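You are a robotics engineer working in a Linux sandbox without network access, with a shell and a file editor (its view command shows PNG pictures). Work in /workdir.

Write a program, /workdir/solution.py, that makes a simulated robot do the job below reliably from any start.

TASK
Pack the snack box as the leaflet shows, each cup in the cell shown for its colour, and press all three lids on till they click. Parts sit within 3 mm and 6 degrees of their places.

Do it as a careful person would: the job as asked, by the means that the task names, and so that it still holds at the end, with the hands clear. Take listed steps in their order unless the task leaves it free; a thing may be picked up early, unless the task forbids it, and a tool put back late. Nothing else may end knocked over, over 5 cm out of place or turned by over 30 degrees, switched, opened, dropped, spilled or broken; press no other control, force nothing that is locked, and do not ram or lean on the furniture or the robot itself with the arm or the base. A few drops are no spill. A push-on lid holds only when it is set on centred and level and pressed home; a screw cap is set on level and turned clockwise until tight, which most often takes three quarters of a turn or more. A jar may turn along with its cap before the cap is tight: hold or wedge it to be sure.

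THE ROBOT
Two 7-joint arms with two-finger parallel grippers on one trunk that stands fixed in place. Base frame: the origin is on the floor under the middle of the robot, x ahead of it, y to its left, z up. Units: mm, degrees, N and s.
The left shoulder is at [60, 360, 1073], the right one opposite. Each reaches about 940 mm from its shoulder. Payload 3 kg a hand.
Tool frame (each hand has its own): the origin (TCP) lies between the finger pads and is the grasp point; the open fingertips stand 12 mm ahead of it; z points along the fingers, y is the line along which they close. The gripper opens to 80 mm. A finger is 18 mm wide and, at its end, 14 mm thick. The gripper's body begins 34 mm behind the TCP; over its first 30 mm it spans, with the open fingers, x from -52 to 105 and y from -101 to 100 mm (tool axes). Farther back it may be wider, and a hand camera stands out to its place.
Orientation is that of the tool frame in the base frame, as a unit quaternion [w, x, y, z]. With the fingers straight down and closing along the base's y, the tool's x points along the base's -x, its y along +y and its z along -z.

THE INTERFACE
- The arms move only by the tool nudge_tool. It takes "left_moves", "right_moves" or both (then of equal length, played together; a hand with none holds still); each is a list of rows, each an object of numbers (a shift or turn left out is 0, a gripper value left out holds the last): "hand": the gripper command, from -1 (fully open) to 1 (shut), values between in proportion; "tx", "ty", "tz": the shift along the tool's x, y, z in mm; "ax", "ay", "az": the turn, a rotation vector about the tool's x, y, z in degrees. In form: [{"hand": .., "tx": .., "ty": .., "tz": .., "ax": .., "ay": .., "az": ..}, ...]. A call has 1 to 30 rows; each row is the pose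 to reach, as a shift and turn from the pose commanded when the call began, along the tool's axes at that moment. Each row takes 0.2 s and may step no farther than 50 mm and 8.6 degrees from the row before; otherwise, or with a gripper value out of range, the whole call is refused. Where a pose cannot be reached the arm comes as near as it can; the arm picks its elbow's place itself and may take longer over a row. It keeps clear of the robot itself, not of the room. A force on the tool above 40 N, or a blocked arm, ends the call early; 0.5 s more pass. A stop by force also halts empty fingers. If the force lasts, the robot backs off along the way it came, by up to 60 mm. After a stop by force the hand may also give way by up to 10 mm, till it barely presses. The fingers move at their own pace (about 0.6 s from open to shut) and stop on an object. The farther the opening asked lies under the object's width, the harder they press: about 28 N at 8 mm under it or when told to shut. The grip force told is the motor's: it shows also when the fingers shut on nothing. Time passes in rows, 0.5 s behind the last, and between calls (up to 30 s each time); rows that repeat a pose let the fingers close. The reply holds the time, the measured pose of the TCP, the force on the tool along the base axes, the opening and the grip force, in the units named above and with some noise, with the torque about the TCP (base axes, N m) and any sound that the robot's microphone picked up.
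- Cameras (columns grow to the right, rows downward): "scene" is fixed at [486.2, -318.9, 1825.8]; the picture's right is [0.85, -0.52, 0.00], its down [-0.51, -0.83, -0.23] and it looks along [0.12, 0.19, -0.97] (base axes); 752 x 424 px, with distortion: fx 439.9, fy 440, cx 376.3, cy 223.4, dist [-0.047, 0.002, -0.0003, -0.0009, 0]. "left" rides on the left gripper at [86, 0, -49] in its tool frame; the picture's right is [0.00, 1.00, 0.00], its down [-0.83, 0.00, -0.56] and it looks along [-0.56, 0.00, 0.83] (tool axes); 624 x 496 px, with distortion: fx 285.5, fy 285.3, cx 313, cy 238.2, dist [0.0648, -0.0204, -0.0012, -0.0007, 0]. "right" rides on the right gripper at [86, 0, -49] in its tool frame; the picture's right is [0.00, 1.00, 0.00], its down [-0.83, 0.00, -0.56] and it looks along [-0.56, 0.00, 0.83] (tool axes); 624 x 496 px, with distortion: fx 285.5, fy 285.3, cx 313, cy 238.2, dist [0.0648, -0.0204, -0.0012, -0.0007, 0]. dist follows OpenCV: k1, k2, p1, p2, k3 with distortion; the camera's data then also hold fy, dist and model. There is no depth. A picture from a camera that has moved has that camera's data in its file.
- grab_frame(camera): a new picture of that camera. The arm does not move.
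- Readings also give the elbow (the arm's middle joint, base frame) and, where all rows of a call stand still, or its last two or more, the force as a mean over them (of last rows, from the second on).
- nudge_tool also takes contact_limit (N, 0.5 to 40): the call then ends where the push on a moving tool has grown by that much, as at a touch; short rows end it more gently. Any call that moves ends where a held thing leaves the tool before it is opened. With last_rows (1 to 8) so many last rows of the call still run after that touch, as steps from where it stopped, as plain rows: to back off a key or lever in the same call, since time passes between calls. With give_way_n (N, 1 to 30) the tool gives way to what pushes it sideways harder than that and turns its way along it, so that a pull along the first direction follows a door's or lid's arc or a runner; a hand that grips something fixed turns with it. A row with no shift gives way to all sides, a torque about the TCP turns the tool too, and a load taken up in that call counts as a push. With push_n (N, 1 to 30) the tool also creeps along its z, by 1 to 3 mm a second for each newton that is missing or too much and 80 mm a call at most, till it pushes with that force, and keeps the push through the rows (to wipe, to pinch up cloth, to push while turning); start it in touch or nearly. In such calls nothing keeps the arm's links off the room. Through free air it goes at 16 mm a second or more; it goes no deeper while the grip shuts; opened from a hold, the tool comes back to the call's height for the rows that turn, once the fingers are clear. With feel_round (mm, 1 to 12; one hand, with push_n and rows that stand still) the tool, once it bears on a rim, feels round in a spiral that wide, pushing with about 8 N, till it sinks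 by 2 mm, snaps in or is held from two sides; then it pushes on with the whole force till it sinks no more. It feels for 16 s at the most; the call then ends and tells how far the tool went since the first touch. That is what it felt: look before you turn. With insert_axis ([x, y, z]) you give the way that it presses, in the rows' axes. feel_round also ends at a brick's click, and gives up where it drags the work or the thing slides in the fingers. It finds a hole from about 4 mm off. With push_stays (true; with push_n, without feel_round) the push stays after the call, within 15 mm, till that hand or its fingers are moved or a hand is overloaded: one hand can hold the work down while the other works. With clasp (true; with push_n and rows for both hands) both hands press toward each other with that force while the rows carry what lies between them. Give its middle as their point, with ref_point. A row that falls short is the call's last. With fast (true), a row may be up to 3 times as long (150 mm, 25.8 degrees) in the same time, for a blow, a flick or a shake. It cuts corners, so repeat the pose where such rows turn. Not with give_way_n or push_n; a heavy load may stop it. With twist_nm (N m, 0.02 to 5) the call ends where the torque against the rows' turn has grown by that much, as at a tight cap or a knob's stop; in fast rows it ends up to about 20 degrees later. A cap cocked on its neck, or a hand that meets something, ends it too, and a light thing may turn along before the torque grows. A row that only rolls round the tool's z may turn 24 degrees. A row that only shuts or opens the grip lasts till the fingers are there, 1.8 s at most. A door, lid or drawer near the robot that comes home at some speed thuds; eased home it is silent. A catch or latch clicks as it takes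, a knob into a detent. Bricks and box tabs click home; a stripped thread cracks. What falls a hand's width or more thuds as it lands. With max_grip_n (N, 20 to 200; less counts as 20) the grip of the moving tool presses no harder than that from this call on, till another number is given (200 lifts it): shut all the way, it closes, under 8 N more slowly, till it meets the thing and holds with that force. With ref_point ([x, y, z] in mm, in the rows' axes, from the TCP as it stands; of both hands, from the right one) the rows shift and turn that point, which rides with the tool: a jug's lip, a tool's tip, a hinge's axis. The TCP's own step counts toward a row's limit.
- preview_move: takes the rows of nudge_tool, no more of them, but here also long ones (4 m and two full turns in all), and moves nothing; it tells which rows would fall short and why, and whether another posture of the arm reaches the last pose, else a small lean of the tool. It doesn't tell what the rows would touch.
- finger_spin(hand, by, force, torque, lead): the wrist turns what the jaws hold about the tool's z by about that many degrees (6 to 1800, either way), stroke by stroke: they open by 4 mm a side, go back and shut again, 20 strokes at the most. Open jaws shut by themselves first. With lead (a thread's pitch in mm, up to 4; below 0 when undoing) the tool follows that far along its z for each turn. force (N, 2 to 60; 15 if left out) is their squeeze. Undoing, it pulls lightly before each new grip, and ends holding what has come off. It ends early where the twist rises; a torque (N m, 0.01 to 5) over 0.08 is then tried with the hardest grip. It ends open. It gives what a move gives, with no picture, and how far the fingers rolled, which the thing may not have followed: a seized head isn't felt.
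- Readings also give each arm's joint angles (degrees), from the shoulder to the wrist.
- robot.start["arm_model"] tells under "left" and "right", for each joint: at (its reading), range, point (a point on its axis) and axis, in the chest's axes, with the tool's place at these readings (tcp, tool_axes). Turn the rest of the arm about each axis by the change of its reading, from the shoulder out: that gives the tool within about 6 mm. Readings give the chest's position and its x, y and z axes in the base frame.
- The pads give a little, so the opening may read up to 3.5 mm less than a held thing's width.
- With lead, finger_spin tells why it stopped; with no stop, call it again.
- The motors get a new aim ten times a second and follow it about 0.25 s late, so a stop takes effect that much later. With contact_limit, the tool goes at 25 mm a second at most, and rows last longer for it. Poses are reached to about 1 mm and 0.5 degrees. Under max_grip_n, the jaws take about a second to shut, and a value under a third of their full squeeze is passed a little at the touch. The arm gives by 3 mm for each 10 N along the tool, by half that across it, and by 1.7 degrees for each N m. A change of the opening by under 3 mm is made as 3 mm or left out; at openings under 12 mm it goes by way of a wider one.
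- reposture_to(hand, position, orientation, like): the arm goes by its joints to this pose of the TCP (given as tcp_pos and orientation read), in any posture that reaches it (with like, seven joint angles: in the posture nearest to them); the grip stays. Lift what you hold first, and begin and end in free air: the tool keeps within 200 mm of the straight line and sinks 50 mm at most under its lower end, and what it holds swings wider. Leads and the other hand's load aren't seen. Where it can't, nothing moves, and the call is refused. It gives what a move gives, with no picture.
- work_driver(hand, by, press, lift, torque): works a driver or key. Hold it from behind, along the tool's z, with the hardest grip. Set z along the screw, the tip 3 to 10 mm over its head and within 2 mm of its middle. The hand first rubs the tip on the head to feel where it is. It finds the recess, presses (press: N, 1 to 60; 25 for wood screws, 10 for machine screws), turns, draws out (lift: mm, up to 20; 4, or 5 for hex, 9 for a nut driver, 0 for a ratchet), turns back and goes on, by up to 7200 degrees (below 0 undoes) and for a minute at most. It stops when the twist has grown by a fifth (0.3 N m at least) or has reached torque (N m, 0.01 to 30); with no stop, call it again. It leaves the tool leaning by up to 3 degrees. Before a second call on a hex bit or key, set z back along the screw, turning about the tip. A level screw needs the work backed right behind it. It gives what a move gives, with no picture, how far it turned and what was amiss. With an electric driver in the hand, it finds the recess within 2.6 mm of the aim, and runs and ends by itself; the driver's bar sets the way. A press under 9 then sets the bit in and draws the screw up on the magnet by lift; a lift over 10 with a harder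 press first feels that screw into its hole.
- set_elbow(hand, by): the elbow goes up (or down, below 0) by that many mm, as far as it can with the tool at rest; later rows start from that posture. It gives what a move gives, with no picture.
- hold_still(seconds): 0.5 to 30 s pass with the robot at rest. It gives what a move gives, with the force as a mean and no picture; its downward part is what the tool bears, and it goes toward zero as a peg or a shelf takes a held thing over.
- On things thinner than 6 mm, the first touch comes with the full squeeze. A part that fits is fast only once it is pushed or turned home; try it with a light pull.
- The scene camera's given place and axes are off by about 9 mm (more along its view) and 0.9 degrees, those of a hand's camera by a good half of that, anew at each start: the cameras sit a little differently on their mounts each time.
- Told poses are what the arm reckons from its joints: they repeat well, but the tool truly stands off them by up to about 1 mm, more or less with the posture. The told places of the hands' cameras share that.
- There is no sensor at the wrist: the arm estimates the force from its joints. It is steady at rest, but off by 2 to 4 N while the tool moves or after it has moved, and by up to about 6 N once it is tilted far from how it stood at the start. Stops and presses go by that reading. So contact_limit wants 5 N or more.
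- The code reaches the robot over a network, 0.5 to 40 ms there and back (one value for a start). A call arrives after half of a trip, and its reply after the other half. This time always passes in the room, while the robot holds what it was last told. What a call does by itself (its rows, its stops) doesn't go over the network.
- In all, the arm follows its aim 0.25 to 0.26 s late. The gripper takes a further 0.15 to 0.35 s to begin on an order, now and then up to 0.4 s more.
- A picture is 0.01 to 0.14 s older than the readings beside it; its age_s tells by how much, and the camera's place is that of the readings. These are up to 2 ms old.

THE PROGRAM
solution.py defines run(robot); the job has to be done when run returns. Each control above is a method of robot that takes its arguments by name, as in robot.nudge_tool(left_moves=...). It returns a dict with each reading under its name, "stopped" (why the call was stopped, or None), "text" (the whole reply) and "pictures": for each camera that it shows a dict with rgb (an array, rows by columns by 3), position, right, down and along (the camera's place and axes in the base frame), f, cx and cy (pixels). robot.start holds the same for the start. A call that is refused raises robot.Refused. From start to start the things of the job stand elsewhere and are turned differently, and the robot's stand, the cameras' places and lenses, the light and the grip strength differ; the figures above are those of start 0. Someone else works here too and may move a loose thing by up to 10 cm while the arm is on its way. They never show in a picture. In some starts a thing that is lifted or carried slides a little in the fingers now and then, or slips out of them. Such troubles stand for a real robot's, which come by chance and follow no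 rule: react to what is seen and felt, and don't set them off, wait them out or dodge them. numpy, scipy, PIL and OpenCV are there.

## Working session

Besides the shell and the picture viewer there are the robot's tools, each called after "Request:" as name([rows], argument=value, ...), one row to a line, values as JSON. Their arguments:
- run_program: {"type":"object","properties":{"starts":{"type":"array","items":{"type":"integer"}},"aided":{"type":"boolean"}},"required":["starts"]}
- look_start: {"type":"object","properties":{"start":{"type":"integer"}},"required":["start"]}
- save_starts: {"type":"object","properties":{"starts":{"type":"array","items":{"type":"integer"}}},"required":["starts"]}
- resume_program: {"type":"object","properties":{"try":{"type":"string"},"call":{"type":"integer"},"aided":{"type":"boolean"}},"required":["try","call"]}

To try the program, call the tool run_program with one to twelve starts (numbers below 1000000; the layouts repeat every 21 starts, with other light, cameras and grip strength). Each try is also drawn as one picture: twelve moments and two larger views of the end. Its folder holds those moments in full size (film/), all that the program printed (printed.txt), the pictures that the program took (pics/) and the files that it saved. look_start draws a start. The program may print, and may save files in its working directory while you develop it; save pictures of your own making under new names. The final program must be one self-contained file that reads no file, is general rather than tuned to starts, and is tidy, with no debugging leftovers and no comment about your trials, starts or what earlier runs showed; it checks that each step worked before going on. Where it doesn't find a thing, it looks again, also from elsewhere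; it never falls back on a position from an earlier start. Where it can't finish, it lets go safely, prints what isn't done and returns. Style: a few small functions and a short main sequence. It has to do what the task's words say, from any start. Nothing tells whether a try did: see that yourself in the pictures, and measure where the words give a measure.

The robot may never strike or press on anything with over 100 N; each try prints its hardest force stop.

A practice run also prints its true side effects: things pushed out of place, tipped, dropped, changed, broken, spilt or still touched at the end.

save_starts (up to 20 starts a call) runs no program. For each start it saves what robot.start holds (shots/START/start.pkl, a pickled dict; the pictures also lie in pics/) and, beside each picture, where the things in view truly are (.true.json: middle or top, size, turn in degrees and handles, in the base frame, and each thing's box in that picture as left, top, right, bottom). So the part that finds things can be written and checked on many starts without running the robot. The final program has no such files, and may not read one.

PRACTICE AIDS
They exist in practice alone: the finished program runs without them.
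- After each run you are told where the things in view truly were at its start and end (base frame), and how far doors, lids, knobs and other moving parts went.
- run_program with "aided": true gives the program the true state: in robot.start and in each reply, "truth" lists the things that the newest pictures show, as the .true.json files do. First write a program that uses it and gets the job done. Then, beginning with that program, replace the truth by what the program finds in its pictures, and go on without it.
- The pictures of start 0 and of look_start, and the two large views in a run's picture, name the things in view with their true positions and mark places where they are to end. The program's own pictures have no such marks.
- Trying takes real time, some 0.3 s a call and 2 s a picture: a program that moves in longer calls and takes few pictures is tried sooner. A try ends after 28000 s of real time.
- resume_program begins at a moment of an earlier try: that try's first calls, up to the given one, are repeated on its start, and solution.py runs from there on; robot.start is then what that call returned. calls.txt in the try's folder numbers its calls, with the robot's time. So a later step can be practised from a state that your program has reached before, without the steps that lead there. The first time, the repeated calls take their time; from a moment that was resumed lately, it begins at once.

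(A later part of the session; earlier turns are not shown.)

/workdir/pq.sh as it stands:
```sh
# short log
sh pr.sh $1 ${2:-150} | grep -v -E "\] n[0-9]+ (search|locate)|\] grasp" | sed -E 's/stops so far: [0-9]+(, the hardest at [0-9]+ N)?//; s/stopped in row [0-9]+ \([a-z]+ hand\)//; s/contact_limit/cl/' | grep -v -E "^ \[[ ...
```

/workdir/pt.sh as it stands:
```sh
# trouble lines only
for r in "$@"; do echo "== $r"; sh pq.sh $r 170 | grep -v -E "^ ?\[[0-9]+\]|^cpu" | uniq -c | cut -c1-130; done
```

```bash
cd /workdir && sh pt.sh $(ls runs | grep ^035) 2>&1 | cut -c1-110 | grep -v ": TEST" | awk '/^==/{delete c} {c[$0]++; if (c[$0]<=3) print}' | head -120
```

```text
== 035_start1
      1 block: it slipped out of the left hand
      1 TEST drop olive cup [-15. -27.8 -0. ]
      1 hummus pot: it slipped out of the right hand
      1 dip lid: it slipped out of the right hand
      1 TEST drop dip lid [ 46. -82.6 -0. ]
      1 TEST drop box lid [23.3 77. -0. ]
      1 The box is packed and all three lids have clicked.
== 035_start10
      1 TEST drop cheese cup [ -0.6 -19.8 -0. ]
      1 cheese cup: it had to be laid aside first
      1 TEST drop cucumber cup [-0.2 -0.3 -0. ]
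      1 TEST drop pepper cup [-0.1 -1.2 -0. ]
      1 TEST drop hummus pot [ 2.1 -40.6 -0. ]
      1 hummus pot: the fingers did not get round it
      1 hummus pot: it had to be laid aside first
      1 hummus pot: it had to be drawn clear first
      1 TEST drop hummus pot [-93.8 -43. 0. ]
      1 TEST drop dip lid [ 3.7 -11.8 -0. ]
      1 TEST drop dip lid [ 2.1 -5.1 -0. ]
      1 TEST drop box lid [ 7.2 25.8 -0. ]
      1 The box is packed and all three lids have clicked.
== 035_start15
      1 TEST drop pepper cup [ -6.5 -37.2 -0. ]
      2 pepper cup: it had to be laid aside first
      1 TEST drop hummus pot [-2.2 -2.4 -0. ]
      1 TEST drop hummus pot [ -9.4 -66.4 -0. ]
      2 hummus pot: the fingers did not get round it
      1 TEST drop dip lid [ 2.6 -31.4 -0. ]
     14 dip lid: the right arm falls short of a pose
      1 TEST gave up: dip lid the dip lid could not be packed
      1 Stopped: the dip lid could not be packed. Not done: dip lid, dip lid, box lid
== 035_start18
      1 TEST drop olive cup [-1.7 -3.4 -0. ]
      1 TEST drop cucumber cup [-14.1 -47.7 -0. ]
      1 cucumber cup: : the force on the tool passed its limit at 40 N (the readings are from after the stop);
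      2 cucumber cup: it had to be drawn clear first
      1 hummus pot: it is no longer where it was
      1 TEST drop hummus pot [ 0.5 -2. -0. ]
      1 TEST drop dip lid [ 49.6 -76.5 -0. ]
      1 TEST drop dip lid [ 7.5 -16.3 -0. ]
      1 TEST drop box lid [ 3.2 9.1 -0. ]
      1 The box is packed and all three lids have clicked.
== 035_start19
      1 olive cup: it has not been found yet
      1 TEST drop olive cup [-0. -0.1 -0. ]
      1 TEST drop cucumber cup [ -4.7 -24.6 -0. ]
      1 cucumber cup: it had to be laid aside first
      1 TEST drop hummus pot [ 1.6 -4. -0. ]
      1 TEST drop hummus pot [ 4.2 -8.6 -0. ]
      1 TEST drop dip lid [ 1.1 -1.5 -0. ]
      1 TEST slide box lid [3.2 0. 0.9 0. 6.9 0. ]
      1 box lid: it did not click
      1 The box is packed and all three lids have clicked.
== 035_start7
      1 TEST drop olive cup [ -5. -14.4 -0. ]
      1 TEST drop pepper cup [ -0.7 -13.8 -0. ]
      1 pepper cup: it had to be laid aside first
      1 hummus pot: the fingers missed it
      1 TEST drop hummus pot [ 1.6 -4.6 -0. ]
      1 TEST drop dip lid [ 19.1 -20.2 -0. ]
      9 dip lid: it is no longer where it was
      1 dip lid: it had to be drawn clear first
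      3 dip lid: it is no longer where it was
      1 dip lid: it had to be drawn clear first
      1 dip lid: it is no longer where it was
      1 TEST gave up: dip lid the dip lid could not be packed
      1 Stopped: the dip lid could not be packed. Not done: dip lid, box lid
```

```bash
cd /workdir && ls && wc -l src/*.py && cat fin.py mk.sh pt.sh pr.sh
```

```text
ba.py
base.py
boxdim.py
chk.py
cl.py
colstat.py
dev.py
dims.py
drop.txt
ed.py
el.py
ev.py
ex1.py
ex2.py
fin.py
fk.py
full.py
hang.txt
hov.py
hov2.py
inh.py
lg.py
meas.py
mk.sh
mont.py
mv.py
ob.py
off.txt
offl.py
over.txt
pics
pq.sh
pr.sh
pt.sh
pu.sh
rel.py
rp.py
runs
sheet.py
shots
show.py
slides.py
solution.py
solution_026.py
solution_028.py
solution_032.py
src
src_bak_018
src_bak_024
src_bak_028
src_bak_032
start0
t1.py
t10.py
t11.py
t12.py
t13.py
t14.py
t15.py
t16.py
t16b.py
t17.py
t18.py
t19.py
t2.py
t20.py
t21.py
t22.py
t23.py
t24.py
t25.py
t26.py
t27.py
t3.py
t30.py
t31.py
t32.py
t33.py
t34.py
t35.py
t36.py
t37.py
t38.py
t4.py
t5.py
t6.py
t7.py
t8.py
t9.py
tmp
tol.py
vis0.py
  174 src/1_parts.py
  296 src/2_vision.py
  178 src/3_arm.py
  192 src/4_table.py
  201 src/5_grasp.py
  455 src/6_job.py
    2 src/8_conf.py
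   52 src/9_dev.py
 1550 total
import glob,re
s=''.join(open(f).read() for f in sorted(glob.glob('/workdir/src/[1-7]*.py')))
s=re.sub(r'(?m)^ +note\(.*\n','',s)
s=re.sub(r'\n+# ------','\n\n\n# ------',s)
assert 'note(' not in s and 'desc(' not in s
open('/workdir/solution.py','w').write(s)
# sh mk.sh [python lines for the test harness] [harness file]
cd /workdir; python3 - "$1" "$2" <<'P'
import sys
t=sys.argv[1]+'\n'+(open(sys.argv[2]).read() if sys.argv[2] else '')
open('src/8_conf.py','w').write('\nDEV = '+repr(t)+'\n')
P
cat src/[1-9]*.py > solution.py; python3 -c "import runpy; runpy.run_path('solution.py')"
# trouble lines only
for r in "$@"; do echo "== $r"; sh pq.sh $r 170 | grep -v -E "^ ?\[[0-9]+\]|^cpu" | uniq -c | cut -c1-130; done
# printed log after the preparation, without the box checks
grep -v '^ *$' runs/$1/printed.txt | awk 'f; /\] loose/{n++; if(n==1)f=1}' | grep -v -E " (box|found) box " | sed -E 's/ +/ /g; s/short divider/short/; s/long divider/long/; s/cooling block/block/; s/true-est/e/' | cut -c1-${2:-190}
```

```bash
cd /workdir && cat src/1_parts.py src/2_vision.py
```

```text
"""Pack the snack box in the leaflet's order, guided by the two hand cameras.

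Poses are 4x4 matrices in mm. A part's origin is the middle of its foot, x its long side.
"""
from contextlib import suppress
from dataclasses import dataclass
from functools import cache
from itertools import product

import cv2
import numpy as np
from numpy.linalg import inv, norm
from scipy.spatial.transform import Rotation


class Trouble(Exception):
    """A step did not work out; point is where its part may be looked for."""

    def __init__(self, text, point=None):
        super().__init__(text)
        self.point = point


class Lost(Exception):
    """The job cannot go on."""


# ---------------------------------------------------------------- geometry

def pose(shift=(0, 0, 0), turn=(0, 0, 0)):
    T = np.eye(4)
    T[:3, :3], T[:3, 3] = Rotation.from_rotvec(turn, degrees=True).as_matrix(), shift
    return T


def flat(x, y, z, yaw=0):
    return pose((x, y, z), (0, 0, yaw))


def down(point, yaw, pitch=0):
    """Fingers down with the camera looking toward yaw; pitch raises the camera's side."""
    return flat(*point, yaw) @ pose(turn=(0, 180 + pitch, 0))


def raised(T, by):
    return pose((0, 0, by)) @ T


def backed(T, by):
    return T @ pose((0, 0, -by))


def apply(T, points):
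    return np.asarray(points, float) @ T[:3, :3].T + T[:3, 3]


def screw(T):
    """Shift and rotation vector of a pose."""
    return np.r_[T[:3, 3], Rotation.from_matrix(T[:3, :3]).as_rotvec(degrees=True)]


def gap(A, B):
    """How far two poses lie apart, a degree counting as a millimetre."""
    return norm(screw(inv(A) @ B))


def heading(T):
    return np.degrees(np.arctan2(-T[0, 1], T[1, 1]))


def tilt(T):
    return np.degrees(np.arccos(np.clip(T[2, 2], -1, 1)))


def azimuth(vector):
    return np.degrees(np.arctan2(vector[1], vector[0]))


def wrap(angle, middle=0):
    return (angle - middle + 180) % 360 - 180 + middle


def unit(vector):
    return vector / norm(vector)


def slab(length, width, z0, z1, radius=0.0, x=0.0, y=0.0, taper=0.0):
    """Corners of a prism with rounded upright edges, its foot narrower by taper."""
    a = np.radians(np.add.outer([0, 90, 180, 270], np.linspace(0, 90, 2 + int(radius / 2.5))))
    hubs = np.array([[1, 1], [-1, 1], [-1, -1], [1, -1]]) * [length / 2 - radius, width / 2 - radius]
    rings = [(hubs[:, None] + [x, y] + r * np.dstack([np.cos(a), np.sin(a)])).reshape(-1, 2)
             for r in (radius - taper, radius)]
    return np.vstack([np.c_[ring, np.full(len(ring), z)] for ring, z in zip(rings, (z0, z1))])


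# ---------------------------------------------------------------- the parts

TABLE, TRAY = 740.0, 8.0
RIM, FLOOR, DECK = 54.0, 4.0, 24.0  # above the box's foot: its rim, its floor, the blocks' top

WOOD = np.array([1.28, 1, .7])  # the table's red, green and blue in white light

# hue, half the hue range, least saturation
COLOURS = {"teal": (174, 22, .3), "blue": (200, 27, .125), "red": (2, 13, .55),
           "orange": (23, 10, .6), "yellow": (45, 13, .58), "green": (98, 32, .28),
           "purple": (276, 40, .22), "wood": (31, 14, .24)}


@dataclass(frozen=True, eq=False)
class Kind:
    """A sort of part: pieces are its convex outlines, width is what the jaws close on, tips how high they end."""
    name: str
    colour: str
    pieces: list
    height: float
    width: float
    tips: float
    round: bool = False
    notches: tuple = ()

    @property
    def middle(self):
        return pose((0, 0, self.height / 2))

    @property
    def lying(self):
        return pose((0, 0, np.vstack(self.pieces)[:, 1].max()), (88, 0, 0)) @ inv(self.middle)

    @property
    def inverted(self):
        return pose((0, 0, self.height), (180, 0, 0))

    @property
    def body(self):
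        return self.pieces + [LID_DOME] * (self is LID)


def cup(name, colour):
    return Kind(name, colour, [slab(52, 52, 0, 43.6, 26, taper=3)], 44, 51, 33, True)


BOX = Kind("box", "teal", [slab(204, 138, 0, 53.2, 5), slab(213.8, 147.8, 40.2, 43.4)], 50, 3, 45.5)
SHORT = Kind("short divider", "white", [slab(130, 3, 0, 48)], 48, 3, 30, notches=[(0, 0, 42)])
LONG = Kind("long divider", "white", [slab(196, 3, 0, 27.5)], 27.5, 3, 9, notches=[(33, 0, 6), (-33, 0, 6)])
BLOCK = Kind("cooling block", "blue", [slab(50, 58, 0, 18.3, 9, x) for x in (38, -38)]
             + [slab(60, 29.7, 0, 18.3)], 20, 30, 10)
OLIVE, CHEESE = cup("olive cup", "purple"), cup("cheese cup", "yellow")
CUCUMBER, PEPPER = cup("cucumber cup", "green"), cup("pepper cup", "red")
POT = cup("hummus pot", "orange")
DIP_LID = Kind("dip lid", "white", [slab(57.6, 57.6, 0, 11.5, 28.8)], 12, 58, 2, True)
LID = Kind("box lid", "teal", [slab(68.7, 15, 40, 58.1, 2.5)], 60, 15.7, 43)
LID_DOME = slab(213, 147, 0, 40, 5)
DIVIDERS, CUPS, LIDS = (SHORT, LONG), (OLIVE, CHEESE, CUCUMBER, PEPPER, POT), (DIP_LID, LID)
SNUG = (SHORT, LONG, LID)  # parts that have no play in their places


def centre(kind, T):
    return (T @ kind.middle)[:3, 3]


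def fallen(kind, T):
    return abs(T[2, 1]) > .5 if kind in DIVIDERS else kind.round and tilt(T) > (40 if kind in CUPS else 120)


@cache
def hand_pieces(opening):
    """The fingers, the gripper's body and its camera as blocks in the tool frame."""
    fingers = [slab(wide, thick, z0, z1, y=side * (opening / 2 + out))
               for side in (1, -1)
               for wide, thick, z0, z1, out in ((18, 14, -7, 12, 7), (20, 14, -16, -7, 13),
                                                (21, 18, -36, -16, 17.5))]
    return fingers + [slab(64, 202, -90, -35), slab(104, 50, -90, -48),
                      slab(45, 50, -80, -34, x=83)]


# ---------------------------------------------------------------- seeing

class View:
    """A hand camera picture, undistorted and white-balanced on the table, with the hand's pose for it."""

    def __init__(self, picture, arm):
        self.arm, self.hand = arm, arm.pose
        self.K = np.array([[picture["f"], 0, picture["cx"]],
                           [0, picture.get("fy", picture["f"]), picture["cy"]], [0, 0, 1]])
        size = picture["rgb"].shape[1::-1]
        u, v = cv2.initUndistortRectifyMap(self.K, np.array(picture.get("dist", [0] * 5), float),
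                                           None, self.K, size, cv2.CV_32FC1)
        rgb = cv2.remap(picture["rgb"].astype(np.float32) / 255, u, v, cv2.INTER_LINEAR)
        self.rgb, self.masks = cv2.GaussianBlur(rgb, (0, 0), .7), {}
        if arm.balance is None:
            wood = np.median(self.rgb[self.mask("wood") > .5], axis=0)
            arm.balance = np.clip(np.nan_to_num(WOOD * wood[1] / wood, nan=1), .85, 1.15).astype(np.float32)
        self.rgb, self.masks = self.rgb * arm.balance, {}
        self.open = ((u > 4) & (v > 4) & (u < size[0] - 5) & (v < size[1] - 5)).astype(np.float32)
        self.hide(hand_pieces(arm.opening)[:-2], self.hand, 8 if arm.calibrated else 40)

    def project(self, points, mount=None):
        camera = self.hand @ (self.arm.mount if mount is None else mount)
        rays = (points - camera[:3, 3]) @ camera[:3, :3] @ self.K.T
        return rays[..., :2] / np.maximum(rays[..., 2:], 1)

    def hide(self, pieces, T, margin=8):
        """Leave out what these pieces cover."""
        for piece in pieces:
            if apply(inv(self.hand @ self.arm.mount) @ T, piece)[:, 2].max() > 0:
                hull = cv2.convexHull(np.clip(self.project(apply(T, piece)), -9e3, 9e3).astype(np.int32))
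                cv2.fillConvexPoly(self.open, hull, 0)
                cv2.polylines(self.open, [hull], True, 0, margin)

    def mask(self, colour):
        """How well each pixel matches a colour, from 0 to 1."""
        if colour not in self.masks:
            hue, sat, value = cv2.split(cv2.cvtColor(self.rgb, cv2.COLOR_RGB2HSV))
            if colour == "white":
                fits = np.clip((self.paleness(value) - .5) / .4, 0, 1) * np.clip(3.5 - 10 * sat, 0, 1)
            else:
                middle, span, least = COLOURS[colour]
                fits = (np.clip(3 - 3 * abs(wrap(hue - middle)) / span, 0, 1)
                        * np.clip((sat - least) / .12 + .5, 0, 1))
            if colour == "blue":
                fits *= np.clip((self.paleness(value) - .2) / .25, 0, 1)
            self.masks[colour] = fits.astype(np.float32)
        return self.masks[colour]

    def paleness(self, value):
        """Each pixel's weakest channel against the brightness of the table."""
        wood = value[self.mask("wood") > .9]
        return self.rgb.min(2) / np.median(wood if wood.size > 2000 else value)

    def overhead(self, colour, grid):
        """The colour's mask at these points of the room, NaN where they are not in sight."""
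        pixels = self.project(grid)
        return np.where(sample(self.open, pixels) > .99, sample(self.mask(colour), pixels), np.nan)


def sample(image, pixels):
    return cv2.remap(image, np.clip(pixels, -9, 9e3).astype(np.float32), None, cv2.INTER_LINEAR)


def border(view, pieces, T, mount):
    """Points round the pieces' picture, their normals, and a pixel's distance outside it."""
    points, normals, lines = [], [], []
    for piece in pieces:
        pixels = np.clip(view.project(apply(T, piece), mount), -900, 1500)
        a = cv2.convexHull(pixels.astype(np.float32), returnPoints=False)[:, 0]
        b = np.roll(a, -1)
        length = norm(pixels[b] - pixels[a], axis=1) + 1e-9
        out = (pixels[b] - pixels[a])[:, ::-1] * [1, -1] / length[:, None]
        count = (length / 2.5 + .8).astype(int)
        side = np.repeat(range(len(a)), count)
        part = ((np.arange(len(side)) - (count.cumsum() - count)[side] + .5) / count[side])[:, None]
        points.append(piece[a[side]] * (1 - part) + piece[b[side]] * part)
        normals.append(out[side])
        lines.append((out, (out * pixels[a]).sum(1)))

    def beyond(pixels):
        return np.min([(pixels @ out.T - offset).max(1) for out, offset in lines], axis=0)

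    points, normals = np.vstack(points), np.vstack(normals)
    outer = beyond(view.project(apply(T, points), mount)) > -.1
    return points[outer], normals[outer], beyond


def outline(view, kind, T, reach=0, mount=None):
    """Points where the part's colour may end: its silhouette and, as shaded sides lose their
    colour, the edge of its top. Sides too narrow to tell the two apart are left out."""
    points, normals, beyond = border(view, kind.pieces, T, mount)
    outer = np.ones(len(points), bool)
    pixels = view.project(apply(T, points), mount)
    keep = points[:, 2] > 20  # the box's foot is lost in its shadow
    if kind is not BOX:
        rings = [piece.reshape(2, -1, 3)[int(T[2, 2] > -.7)] for piece in kind.pieces]
        top, top_normals, beyond_top = border(view, rings, T, mount)
        top_pixels = view.project(apply(T, top), mount)
        side = np.r_[beyond_top(pixels), -beyond(top_pixels)]
        points, normals = np.vstack([points, top]), np.vstack([normals, top_normals])
        pixels, outer = np.vstack([pixels, top_pixels]), np.r_[outer, np.zeros(len(top), bool)]
        keep = (side > reach + 2) | outer & ((side < .7) | (reach == 0))
    if len(pixels):
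        keep = keep & (sample(view.open, pixels[None])[0] > .99)
    return points[keep], pixels[keep], normals[keep], outer[keep]


def edge_offsets(view, colour, pixels, normals, reach):
    """How far out along each normal the colour ends; NaN where no such edge is near."""
    steps = np.arange(-reach - 3, reach + 3.1, .5)
    line = pixels[:, None] + steps[:, None] * normals[:, None]
    rgb, inside = sample(view.rgb, line), sample(view.mask(colour), line)
    own = (rgb * inside[..., None] ** 2).sum((0, 1)) + 1e-6
    own, ground = own / norm(own), rgb[:, 12:] / (norm(rgb[:, 12:], axis=2, keepdims=True) + 1e-6)
    apart = own - (.6 if colour == "white" else .97) * (ground @ own)[..., None] * ground
    change = ((rgb[:, 4:-8] - rgb[:, 8:-4]) * apart).sum(2).clip(0)
    ends = np.maximum(inside[:, :-12], inside[:, 3:-9]) - np.minimum(inside[:, 12:], inside[:, 9:-3])
    ends *= sample(view.open, line)[:, 6:-6]
    steps, rows = steps[6:-6], np.arange(len(pixels))
    best = np.argmax(change * ends * np.exp(-.5 * (steps / reach) ** 2), axis=1).clip(1, len(steps) - 2)
    before, peak, after = (change[rows, best + k] for k in (-1, 0, 1))
    finer = np.clip((before - after) / np.minimum(2 * (before - 2 * peak + after), -1e-6), -1, 1)
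    return np.where((ends[rows, best] > .25) & (peak > .004), steps[best] + finer / 2, np.nan)


def match(view, kind, T, reach, mount=None):
    """Outline points, their normals and the edge pixels found for them."""
    points, pixels, normals, _ = outline(view, kind, T, reach, mount)
    if not len(points):
        return points, normals, pixels
    offsets = edge_offsets(view, kind.colour, pixels, normals, reach)
    found = np.isfinite(offsets)
    return points[found], normals[found], (pixels + offsets[:, None] * normals)[found]


def evidence(view, kind, T):
    """How many outline points the picture bears out, and how many it should."""
    _, pixels, normals, outer = outline(view, kind, T)
    if outer.sum() < 20:
        return 0, 1
    return min(outer.sum(), np.sum(abs(edge_offsets(view, kind.colour, pixels, normals, 3)) < 2)), outer.sum()


def support(view, kind, T):
    return np.divide(*evidence(view, kind, T))


def align(kind, views, model, spread, reaches):
    """Parameters that put the outline on the edges; model maps them to (pose, camera mount)."""
    x, spread = np.zeros(len(spread)), np.array(spread, float) + 1e-4
    for reach in reaches:
        T, mount = model(x)
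        matches = [match(view, kind, T, reach, mount) for view in views]

        def misfit(x):
            T, mount = model(x)
            return np.concatenate([((view.project(apply(T, points), mount) - edges) * normals).sum(1)
                                   for view, (points, normals, edges) in zip(views, matches)])

        r = misfit(x)
        J = np.array([(misfit(x + step) - r) * 100 for step in np.eye(len(x)) / 100]).T
        move = np.zeros(len(x))
        for scale in (reach, reach / 2, reach / 3, reach / 3):
            weighted = J.T * .4 / (1 + ((r + J @ move) / scale) ** 2)
            move = -np.linalg.solve(weighted @ J + np.diag(spread ** -2), weighted @ r + x / spread ** 2)
        x = x + move
    return model(x)


def fit(kind, T, views, spread, reaches=(8, 5, 3, 2), about=None):
    """Refine a part's pose; spread is its freedom in shift and turn, in the frame about."""
    about = T if about is None else about
    rest = inv(about) @ T
    return align(kind, views, lambda x: (about @ pose(x[:3], x[3:]) @ rest, None), spread, reaches)[0]


def levelled(kind, T):
    """The pose without such leans as are too slight to be told from none."""
    turn = np.degrees(np.cross(np.eye(3)[abs(T[2, :3]).argmax()], T[2, :3])) * np.sign(max(T[2, :3], key=abs))
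    slight = 8 if T[2, 2] < -.9 else 2 if fallen(kind, T) else (10, 3, 3) if kind in DIVIDERS else 4
    return T @ kind.middle @ pose(turn=np.where(abs(turn) < slight, turn, 0)) @ inv(kind.middle)


def slid_along(kind, T, views):
    """Move a divider's pose along its length to where it covers the most white."""
    half, shifts = kind.pieces[0][:, 0].max(), np.arange(-64, 65)
    x, z = np.meshgrid(np.arange(-half - 64, half + 65), np.linspace(.8, 1, 5) * kind.height)
    white = np.nansum([view.overhead("white", apply(T, np.dstack([x, 0 * x, z]))) - .15 for view in views], (0, 1))
    score = np.convolve(white, np.ones(int(2 * half) + 1), "valid") - .15 * len(views) * abs(shifts)
    return T @ pose((shifts[score.argmax()], 0, 0))


def settle(kind, T, views, lean=10):
    """Refine the pose of a loose part; lean is how far the tilt of a tilted one may be off."""
    if kind is BOX:
        return fit(kind, T, views, (20, 20, .3 if views[0].arm.calibrated else 15, 0, 0, 10), (16, 16, 8, 5, 3, 2))
    if tilt(T) < 4:
        lean = 1 if kind in DIVIDERS or kind is LID else 10
    spread = (10, 10, lean / 2, lean, lean, 0 if kind.round else 8)
    T = fit(kind, T, views, spread, (10, 8, 5, 3, 2), T @ kind.middle if kind.round else pose(centre(kind, T)))
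    if kind in DIVIDERS and not fallen(kind, T):
        T = slid_along(kind, T, views)
        T = fit(kind, T, views, spread, (5, 3, 2), pose(centre(kind, T)))
    spread = (5, 5, lean / 4, 0, 0, 0 if kind.round else 3)
    return fit(kind, levelled(kind, T), views, spread, (5, 3, 2), pose(centre(kind, T)))


def stencil(kind, T, cell):
    """Weights that respond to the border of a part seen from above."""
    pieces = [apply(T, piece)[:, :2] for piece in kind.pieces]
    half = int((norm(np.vstack(pieces), axis=1).max() + 7) / cell)
    top = np.zeros((2 * half + 1,) * 2, np.uint8)
    for piece in pieces:
        cv2.fillConvexPoly(top, cv2.convexHull(((piece / cell + half) * 16).astype(np.int32)), 1, shift=4)
    band = cv2.getStructuringElement(cv2.MORPH_ELLIPSE, (7, 7))
    inner, outer = top - cv2.erode(top, band), cv2.dilate(top, band) - top
    return (inner / inner.sum() - outer / outer.sum()).astype(np.float32)


def table_grid(middle, radius, cell, z):
    x, y = np.meshgrid(*(np.arange(m - radius, m + radius, cell) for m in middle[:2]))
    return np.dstack([x, y, np.full(x.shape, z)])


def candidates(kind, views, middle, radius, rest):
    """Rough poses at which the pictures suggest a part that rests like that."""
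    cell, standing = 3 if kind is BOX else 1.5, tilt(rest) < 45
    grid = table_grid(middle, radius, cell, apply(rest, (0, 0, kind.height))[2])
    seen = np.array([view.overhead(kind.colour, grid) for view in views])
    top = (np.nansum(seen, 0) / np.isfinite(seen).sum(0).clip(1)).astype(np.float32)
    yaws = [0] if kind.round and standing else np.arange(-90, 90, 2 if kind.width < 5 and standing else 6)
    scores = np.array([cv2.filter2D(top, -1, stencil(kind, flat(0, 0, 0, yaw) @ rest, cell)) for yaw in yaws])
    score = scores.max(0)
    for _ in range(8):
        at = np.unravel_index(score.argmax(), score.shape)
        if score[at] < .15:
            break
        yield flat(*grid[at][:2], 0, yaws[scores[:, at[0], at[1]].argmax()]) @ rest
        score[norm(grid - grid[at], axis=2) < 25] = 0


def belief(kind, T, views):
    shares = [support(view, kind, T) for view in views if in_sight(view, kind, T)] or [0]
    return np.mean(shares) / 2 + max(shares) / 2


def detect(kind, views, middle, radius, foot):
    """Poses at which the pictures show a part standing at about that height, each with its belief."""
    poses = [settle(kind, T, views) for T in candidates(kind, views, middle, radius, flat(0, 0, foot))]
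    found = [(belief(kind, T, views), T) for T in poses if kind is BOX or abs(T[2, 3] - foot) < 14]
    return sorted([item for item in found if item[0] > .62], key=lambda item: -item[0])


def stray_poses(kind, views, middle, radius):
    """Poses that a part may have come to: standing or lying, on the table or on other things."""
    leaning = [pose(turn=(lean, 0, 0)) for lean in (-40, 40) if kind in DIVIDERS]
    for rest, ground in product([np.eye(4)] + [kind.lying] * (kind not in LIDS) + leaning, (4, 30, 56)):
        turns = [0] if kind not in CUPS else [0, 180] if tilt(rest) < 45 else [0, 90, 180, 270]
        for T, turn in product(candidates(kind, views, middle, radius, raised(rest, TABLE + ground)), turns):
            T = T @ kind.middle @ pose(turn=(0, turn, 0))
            yield settle(kind, fit(kind, T @ inv(kind.middle), views, [15] * 6, (20, 14, 10, 6, 4), T), views)


def hollow(view, T):
    """Whether a picture looks into a dip lid, whose shaded inside shows as a ring within its rim."""
    angle, radius = np.meshgrid(np.radians(range(0, 360, 10)), np.arange(10, 28.6, .5))
    face = np.dstack([radius * np.cos(angle), radius * np.sin(angle), np.full(radius.shape, 11.5)])
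    rays = sample(view.rgb.min(2), view.project(apply(T, face)))
    dips = np.minimum(np.maximum.accumulate(rays), np.maximum.accumulate(rays[::-1])[::-1]) - rays
    return np.percentile(dips.max(0), 70) > .17 * np.median(rays)


def right_way_up(kind, T, views):
    """Of the two poses with this outline, the upright one, unless a dip lid shows its inside or
    a fallen divider has its notches on the other edge."""
    def filled(T):
        return np.nansum([view.overhead("white", apply(T, [kind.notches])) for view in views])

    both = sorted([T, T @ kind.inverted], key=tilt)
    if kind is DIP_LID:
        rings = [hollow(view, both[0]) for view in views if in_sight(view, kind, T)]
        return both[int(2 * sum(rings) > len(rings))]
    return T if kind in CUPS else min(both, key=filled if fallen(kind, T) else tilt)


def in_sight(view, kind, T):
    corners = view.project(apply(T, np.vstack(kind.pieces)))
    return sample(view.open, corners[None]).mean() > .45


def covers(kind, T, point, margin=15):
    """Whether a point lies in the part or just beside it."""
    half = (*np.vstack(kind.pieces).max(0)[:2], kind.height / 2)
    return np.all(abs(apply(inv(T @ kind.middle), point)) < np.add(half, margin))
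```

```bash
cd /workdir && cat src/3_arm.py src/4_table.py
```

```text
# ---------------------------------------------------------------- moving

ROW = ("tx", "ty", "tz", "ax", "ay", "az")
CLEAR = TABLE + 82  # all that stands on the table ends below this height
AIM = 34  # the camera looks across the fingers at this angle
TURNS = (0, -60, -120, -170, 60)  # ways to look, from the arm's own bearing
SPAN = 712  # the wrist gets this far from the shoulder
HAND, PALM = np.vstack(hand_pieces(80)), np.vstack(hand_pieces(80)[6:])


class Arm:
    """One arm with its gripper and camera."""

    def __init__(self, robot, side):
        self.robot, self.side, self.sign = robot, side, 1 if side == "left" else -1
        self.read(robot.start)
        picture, camera = robot.start["pictures"][side], np.eye(4)
        camera[:3] = np.transpose([picture[key] for key in ("right", "down", "along", "position")])
        self.mount = pose(*screw(inv(self.pose) @ camera).reshape(2, 3))
        self.shoulder = np.add(robot.start["chest position"], robot.start["arm_model"][side]["point"][1])
        self.aim, self.load, self.calibrated, self.clicked = self.pose, None, False, False
        self.far, self.leaflet, self.wall, self.balance = np.inf, (0, 0), -np.inf, None

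    def read(self, reply):
        w, x, y, z = reply[f"{self.side}_orientation"]
        turn = Rotation.from_quat([x, y, z, w]).as_rotvec(degrees=True)
        self.pose = pose(reply[f"{self.side}_tcp_pos"], turn)
        self.opening, self.elbow = reply[f"{self.side}_opening"], np.array(reply[f"{self.side}_elbow"])
        self.joints = reply[f"{self.side}_joint angles"]

    def call(self, control, **arguments):
        """Use one of the robot's controls and take in the readings."""
        try:
            reply = control(**arguments)
        except self.robot.Refused as refusal:
            raise Trouble(f"a move was refused: {refusal}") from None
        self.read(reply)
        return reply

    def send(self, rows, **options):
        """Play rows; True where they ended at a touch that was asked for."""
        reply = self.call(self.robot.nudge_tool, **{f"{self.side}_moves": rows}, **options)
        stop = reply["stopped"] or ""
        aim = self.aim @ pose(*np.reshape([rows[-1].get(key, 0) for key in ROW], (2, 3)))
        trust = 1 if stop or gap(aim, self.pose) > 3 or "push_n" in options else .2
        self.aim = aim @ pose(*screw(inv(aim) @ self.pose).reshape(2, 3) * trust)
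        self.clicked |= "snap" in str(reply.get("heard"))
        if self.load and ("left the tool" in stop or self.opening < max(self.load.width - 5, 1.2)):
            self.load = None
            raise Trouble(f"it slipped out of the {self.side} hand", self.pose[:3, 3])
        if stop and "as was asked" not in stop:
            raise Trouble(stop)
        return bool(stop)

    def wrist(self, T):
        """The wrist's middle, from the shoulder, its axis and the forearm's direction at this pose."""
        flange = T[:3, 3] - 207 * T[:3, 2] - self.shoulder
        axis = unit(np.cross((0, 0, 1), flange))
        for _ in range(3):
            hub = flange - 88 * np.cross(T[:3, 2], axis)
            span, level = norm(hub), norm(hub[:2])
            bend = .21 + np.arccos(min(1, (span ** 2 + 393 ** 2 - 327 ** 2) / (2 * 393 * span)))
            slope = np.arctan2(hub[2], level) - bend
            forearm = np.array([*hub[:2] / level * np.cos(slope), np.sin(slope)])
            axis = unit(np.cross(forearm, T[:3, 2]))
        return hub, axis, forearm

    def twist(self, T):
        """The last joint's angle from the middle of its range."""
        across = self.wrist(T)[1] @ T[:3, :3]
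        return wrap(np.degrees(np.arctan2(-across[0], across[1])) + 45 * self.sign)

    def bearing(self, point):
        return azimuth(point[:2] - self.shoulder[:2])

    def strain(self, T):
        """How far a pose lies beyond easy reach, or toward the leaflet or the wall."""
        x, y, z = apply(T, HAND).T
        hub, axis, forearm = self.wrist(T)
        bend, swivel = np.degrees(np.arccos(np.clip(
            [forearm @ T[:3, 2], axis @ unit(np.cross((0, 0, 1), hub))], -1, 1)))
        paper = min(max(x - .8 * (z - TABLE)) - self.far, max(y) + 35 - self.leaflet[0], self.leaflet[1] + 35 - min(y))
        return np.clip([norm(hub) - SPAN, (310 - norm(hub)) / 2, abs(self.twist(T)) - 150, 1.5 * (24 - bend),
                        swivel - 110, paper, self.wall - min(y)], 0, None).sum()

    def drawn_in(self, T, span):
        """The nearest pose at which the wrist is no farther out than that."""
        hub = self.wrist(T)[0]
        return pose(-unit(hub) * (1, 1, 0) * 1.1 * max(0, norm(hub) - span)) @ T

    def path(self, start, goal, pace):
        """Poses on the straight way to a goal, turning about the vertical the way the wrist can."""
        goal = self.drawn_in(goal, SPAN + 12)
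        way = goal[:3, 3] - start[:3, 3]
        _, _, z, w = Rotation.from_matrix((goal @ inv(start))[:3, :3]).as_quat()
        swing = wrap(2 * np.degrees(np.arctan2(z, w)), self.twist(goal) - self.twist(start))
        lean = screw(inv(flat(0, 0, 0, swing) @ start) @ goal)[3:]
        angle = abs(swing) + norm(lean)
        count = 1 + int(max(norm(way) / pace + angle / 16, angle / 8))
        for part in np.arange(1, count) / count:
            T = flat(0, 0, 0, swing * part) @ start @ pose(turn=lean * part)
            T[:3, 3] = start[:3, 3] + way * part
            yield self.drawn_in(T, SPAN + 4)
        yield from (goal, goal)

    def move(self, goal, pace=40, **options):
        """Go straight to a pose, pace mm to a row; True where a touch ended the move."""
        for _ in range(5):
            rows = [dict(zip(ROW, screw(inv(self.aim) @ T).tolist())) for T in self.path(self.aim, goal, pace)]
            if self.send(rows[:21], **options):
                return True
            if len(rows) <= 21:
                break
        return False

    def reach(self, goal, pace=15):
        """Move, and check that the hand got there."""
        self.move(goal, pace)
        if gap(self.pose, goal) > 3.5:
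            raise Trouble(f"the {self.side} arm falls short of a pose")

    def lifted(self, T):
        """That pose, high enough for the hand and its load to pass over the table's things."""
        points = np.vstack([HAND, apply(self.load.held, np.vstack(self.load.kind.body))]) if self.load else HAND
        return raised(T, max(0, CLEAR - apply(T, points)[:, 2].min()))

    def travel(self, goal):
        """Go to a pose over the table's things, and keep the elbow up and the wrist unflipped there."""
        near = gap(self.aim, pose((*goal[:2, 3], self.aim[2, 3])) @ pose(turn=screw(goal)[3:])) < 20
        for T in [] if near else [self.lifted(self.aim), self.lifted(goal)]:
            if min(gap(T, self.aim), gap(T, goal)) > 2:
                self.move(T, 25 if self.load else 40)
        self.move(goal, 25 if self.load else 40)
        if abs(np.cross(unit(self.wrist(goal)[0] * (1, 1, 0)), self.elbow - self.shoulder)[2]) > 45:
            with suppress(Trouble):
                self.call(self.robot.set_elbow, hand=self.side, by=100)
            self.aim = self.pose
        if abs(self.joints[4]) > 125 or self.joints[5] < 0:
            self.unwind(goal)

    def unwind(self, goal):
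        """Bring a wrist that has flipped over back to its usual posture."""
        high = raised(self.lifted(goal), 80)
        self.move(raised(self.aim, 80))
        x, y, z, w = Rotation.from_matrix(high[:3, :3]).as_quat()
        with suppress(Trouble):
            self.call(self.robot.reposture_to, hand=self.side, position=high[:3, 3].tolist(),
                      orientation=[w, x, y, z], like=list(self.robot.start[f"{self.side}_joint angles"]))
        self.aim = self.pose
        self.move(goal, 25)

    def grip(self, opening):
        self.load = None
        self.send([{"hand": float(np.clip(1 - opening / 40, -1, 1))}] * 3)

    def look(self):
        return View(self.robot.grab_frame(camera=self.side)["pictures"][self.side], self)

    def vantage(self, point, distance, turns=TURNS, steepest=10):
        """A steep view of a point that is in easy reach."""
        def view(turn, slant):
            T = down(point, self.bearing(point) + turn * self.sign, AIM - slant)
            return pose(point - apply(T @ self.mount, (0, 0, distance + max(0, slant - AIM) * 5))) @ T

        def cost(choice):
            T = view(*choice)
            return (self.strain(T) + choice[1] + abs(self.twist(T) - self.twist(self.aim)) / 30
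                    + max(0, 360 - norm(self.wrist(T)[0])) / 4)

        return self.drawn_in(view(*min(product(turns, range(steepest, 65, 5)), key=cost)), SPAN)

    def look_from(self, T):
        if self.opening < 75:
            self.move(self.lifted(self.aim))
            self.grip(80)
        self.travel(T)
        return self.look()

# ---------------------------------------------------------------- the table

class Bench:
    """Both arms and what they have found out about the table."""

    def __init__(self, robot):
        self.left, self.right = self.arms = Arm(robot, "left"), Arm(robot, "right")
        self.box, self.looker, self.last_seen = None, None, None
        self.loose, self.packed, self.tried, self.dragged, self.ledges = [], [], [], [], []

    def home(self, arm):
        """A pose out of the other arm's way, with the box in view."""
        x, y = (620, 0) if self.box is None else self.box[:2, 3]
        return down((max(540, x - 60), y + 20 + 350 * arm.sign, TABLE + 230), -90 * arm.sign, -12)

    def other(self, arm):
        return self.left if arm is self.right else self.right

    def use(self, arm):
        """Take the other arm out of this one's way."""
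        other = self.other(arm)
        if gap(self.home(other), other.pose) > 30:
            other.travel(self.home(other))
        return arm

    def arm_for(self, point):
        return self.use(self.left if point[1] > self.box[1, 3] else self.right)

    def things(self):
        return [(BOX, self.box)] + self.loose + [(step.kind, self.box @ step.slot) for step in self.packed]

    def obstacles(self):
        return np.vstack([apply(T, edges(kind.body)) for kind, T in self.things()] + self.ledges)


def box_shift(bench, view, least=.5):
    """Where the picture shows the box, if that is close to where it stood."""
    T = fit(BOX, bench.box, [view], (3, 3, 0, 0, 0, 1), (8, 5, 3, 2, 2))
    note("box", BOX, T, [view], bench.box)
    return T if view.arm.calibrated and support(view, BOX, T) > least else None


def find_box(bench, arm):
    """Look for the box where it was last seen, then from farther away."""
    spots = [(650, 0, 380), (520, 0, 380), (780, 0, 380), (650, 150 * arm.sign, 380)]
    if bench.box is not None:
        spots.insert(0, (*bench.box[:2, 3], 230))
    for x, y, distance in spots:
        view = arm.look_from(arm.vantage(np.array([x, y, TABLE + 40]), distance))
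        T = None if bench.box is None else box_shift(bench, view)
        for T in [T] if T is not None else [T for _, T in detect(BOX, [view], (x, y), 350, TABLE)]:
            ahead = -90 if bench.box is None else heading(bench.box)
            bench.box = flat(*T[:2, 3], TABLE, heading(T) + 180 * (abs(wrap(heading(T) - ahead)) > 90))
            bench.looker = arm
            note("found", BOX, bench.box, [view])
            return view
    raise Lost("the box is not to be seen")


def calibrate(bench, arm):
    """Find how the camera sits on the hand from several views of the box."""
    told = arm.mount
    for _ in range(3):
        find_box(bench, bench.use(arm))
        middle = apply(bench.box, (0, 0, 40))
        aside = apply(flat(0, 0, 0, arm.bearing(middle)), (0, 100, 0))
        views = [arm.look_from(arm.vantage(middle + side * aside, distance, [turn], slant))
                 for turn, slant, distance, side in (
                     (60, 20, 210, 0), (0, 34, 300, 0), (0, 20, 250, 1), (0, 20, 250, -1),
                     (0, 4, 190, 0), (-60, 20, 210, 0), (-120, 14, 230, 0), (-170, 20, 210, 0))]
        box, arm.mount = align(
            BOX, views, lambda x: (bench.box @ flat(*x[:2], 0, x[2]), told @ pose(x[3:6], x[6:])),
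            (15, 15, 3, 6, 6, 12, 1, 1, 1), (30, 20, 12, 8, 5, 3, 2, 2))
        note("calib", BOX, box, views)
        if min(support(view, BOX, box) for view in views) > .6:
            bench.box, arm.calibrated = box, True
            return
        arm.mount = told
    raise Lost(f"the {arm.side} camera's pictures of the box do not agree")


def survey(bench, arm, middle):
    """Pictures of this arm's side of the table."""
    bench.use(arm)
    return [arm.look_from(arm.vantage(np.array([middle[0] + x, middle[1] + y * arm.sign, TABLE]), 330, [0]))
            for x, y in ((-80, 220), (-60, 340), (120, 340), (100, 220))]


def take_stock(bench, views, middle):
    """Note the loose parts in both arms' pictures: the surest ones, and no more than the job takes."""
    wanted = [step.kind for step in STEPS]
    found = [(share, kind, T) for arm in bench.arms for kind in dict.fromkeys(wanted)
             for share, T in detect(kind, views[arm], middle + (30, 290 * arm.sign), 380, TABLE + TRAY)
             if on_table(views[arm], T)]
    for _, kind, T in sorted(found, key=lambda item: -item[0]):
        if kind in wanted and not any(covers(*thing, centre(kind, T), 5) for thing in bench.things()):
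            wanted.remove(kind)
            bench.loose.append((kind, T))
    note("loose", [(k.name, desc(T)) for k, T in bench.loose])


def set_bounds(bench, views):
    """Tell the arms where the parts end, and across what width the leaflet stands behind them."""
    x, y, _ = np.transpose([T[:3, 3] for _, T in bench.things()])
    far = max(*x, x[0] + 110) + 60
    strip = table_grid((far + 440, y[0]), 420, 10, TABLE)[:, :12]
    bare = np.nan_to_num([view.overhead("wood", strip) for view in views]).max(0) > .5
    covered = [y[0], *strip[bare.mean(1) < .75, 0, 1]]
    for arm in bench.arms:
        arm.far, arm.leaflet, arm.wall = far, (min(covered), max(covered)), min(y) - 110


def on_table(views, T, margin=-20):
    """Whether a pose lies that far within the table's top as the pictures show it."""
    grid = table_grid(T[:2, 3], 300, 10, TABLE)
    wood = np.nan_to_num([view.overhead("wood", grid) for view in views]).mean(0) > .3
    hull = cv2.convexHull(grid[wood][:, :2].astype(np.float32)) if wood.sum() > 2 else None
    return hull is not None and cv2.pointPolygonTest(hull, tuple(T[:2, 3]), True) > margin


# ---------------------------------------------------------------- making the box reachable

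def overreach(bench, box):
    """How far the box's cells lie beyond the reach of upright hands."""
    cells = apply(box, list(product((-67, 67), (-34, 34), [0])))
    return max(0, max(norm((cells - arm.shoulder)[:, :2], axis=1).max() for arm in bench.arms) - 775)


def crowding(box, points):
    """How much room is missing for a hand between the box and these points."""
    return max(0, 70 - (abs(apply(inv(box), points)[:, :2]) - (107, 74)).max(1).min())


def free_place(bench, views, part=((0, 0, 0),)):
    """The nearest pose of the box, on bare table and away from that part, at which both arms reach all its cells."""
    grid = table_grid(bench.box[:2, 3], 450, 5, TABLE)
    seen = np.nan_to_num([view.overhead("wood", grid) for view in views]).max(0)
    under_box = np.all(abs(apply(inv(bench.box), grid)[..., :2]) < (122, 89), axis=2)
    taken = cv2.medianBlur(((seen < .5) & ~under_box).astype(np.float32), 3)
    foot = np.array(list(product(np.linspace(-116, 116, 30), np.linspace(-83, 83, 22), [0])))

    def cost(step):
        stages = [pose((step[0] * share, step[1] * share, 0)) @ bench.box @ flat(0, 0, 0, step[2] * share)
                  for share in (.5, 1)]
        blocked = sum(sample(taken, (apply(T, foot) - grid[0, 0])[None, :, :2] / 5).sum() for T in stages)
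        return (overreach(bench, stages[1]) + .6 * crowding(stages[1], part) + 1.5 * blocked
                + .15 * norm(step[:2]) + .4 * abs(step[2]))

    x, y, turn = min(product(range(-250, 60, 10), range(-120, 121, 10), (-24, -12, 0, 12, 24)), key=cost)
    return pose((x, y, 0)) @ bench.box @ flat(0, 0, 0, turn)


def bring_box(bench, goal):
    """Slide the box to a pose, holding it by its wall."""
    holds = [down((x, y, BOX.tips + 12), yaw + flip) for flip in (0, 180)
             for x, y, yaw in ((0, 67.5, 0), (0, -67.5, 0), (100.5, 30, 90), (-100.5, -30, 90),
                               (100.5, -30, 90), (-100.5, 30, 90))]

    def cost(choice):
        arm, grasp = choice
        return sum(10 * arm.strain(raised(T @ grasp, 30)) + abs(arm.twist(T @ grasp)) / 30
                   + (T @ grasp)[0, 3] / 30 + abs(grasp[0, 3]) / 30 for T in (bench.box, goal))

    arm, grasp = min(product(bench.arms, holds), key=cost)
    find_box(bench, bench.use(arm))
    arm.travel(raised(bench.box @ grasp, 30))
    arm.grip(34)
    if not arm.move(bench.box @ grasp, 6, contact_limit=7):
        arm.grip(0)
        arm.move(raised(goal @ grasp, .5), 10, contact_limit=12)
        bench.box = flat(*(arm.pose @ inv(grasp))[:2, 3], TABLE, heading(arm.pose @ inv(grasp)))
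        arm.grip(24)
    arm.move(raised(arm.aim, 40))
    find_box(bench, arm)


def prepare(bench):
    """Find the box and the parts, bring the box within reach and calibrate the cameras on it."""
    first = find_box(bench, bench.use(bench.left))
    middle = bench.box[:2, 3]
    views = {arm: survey(bench, arm, middle) for arm in bench.arms}
    all_views = [first] + views[bench.left] + views[bench.right]
    goal = free_place(bench, all_views)
    note("bring", desc(bench.box), overreach(bench, bench.box), desc(goal), overreach(bench, goal))
    for _ in range(3):
        if overreach(bench, bench.box) - overreach(bench, goal) > 12:
            bring_box(bench, goal)
    for arm in bench.arms:
        calibrate(bench, arm)
    take_stock(bench, views, middle)
    set_bounds(bench, all_views)
```

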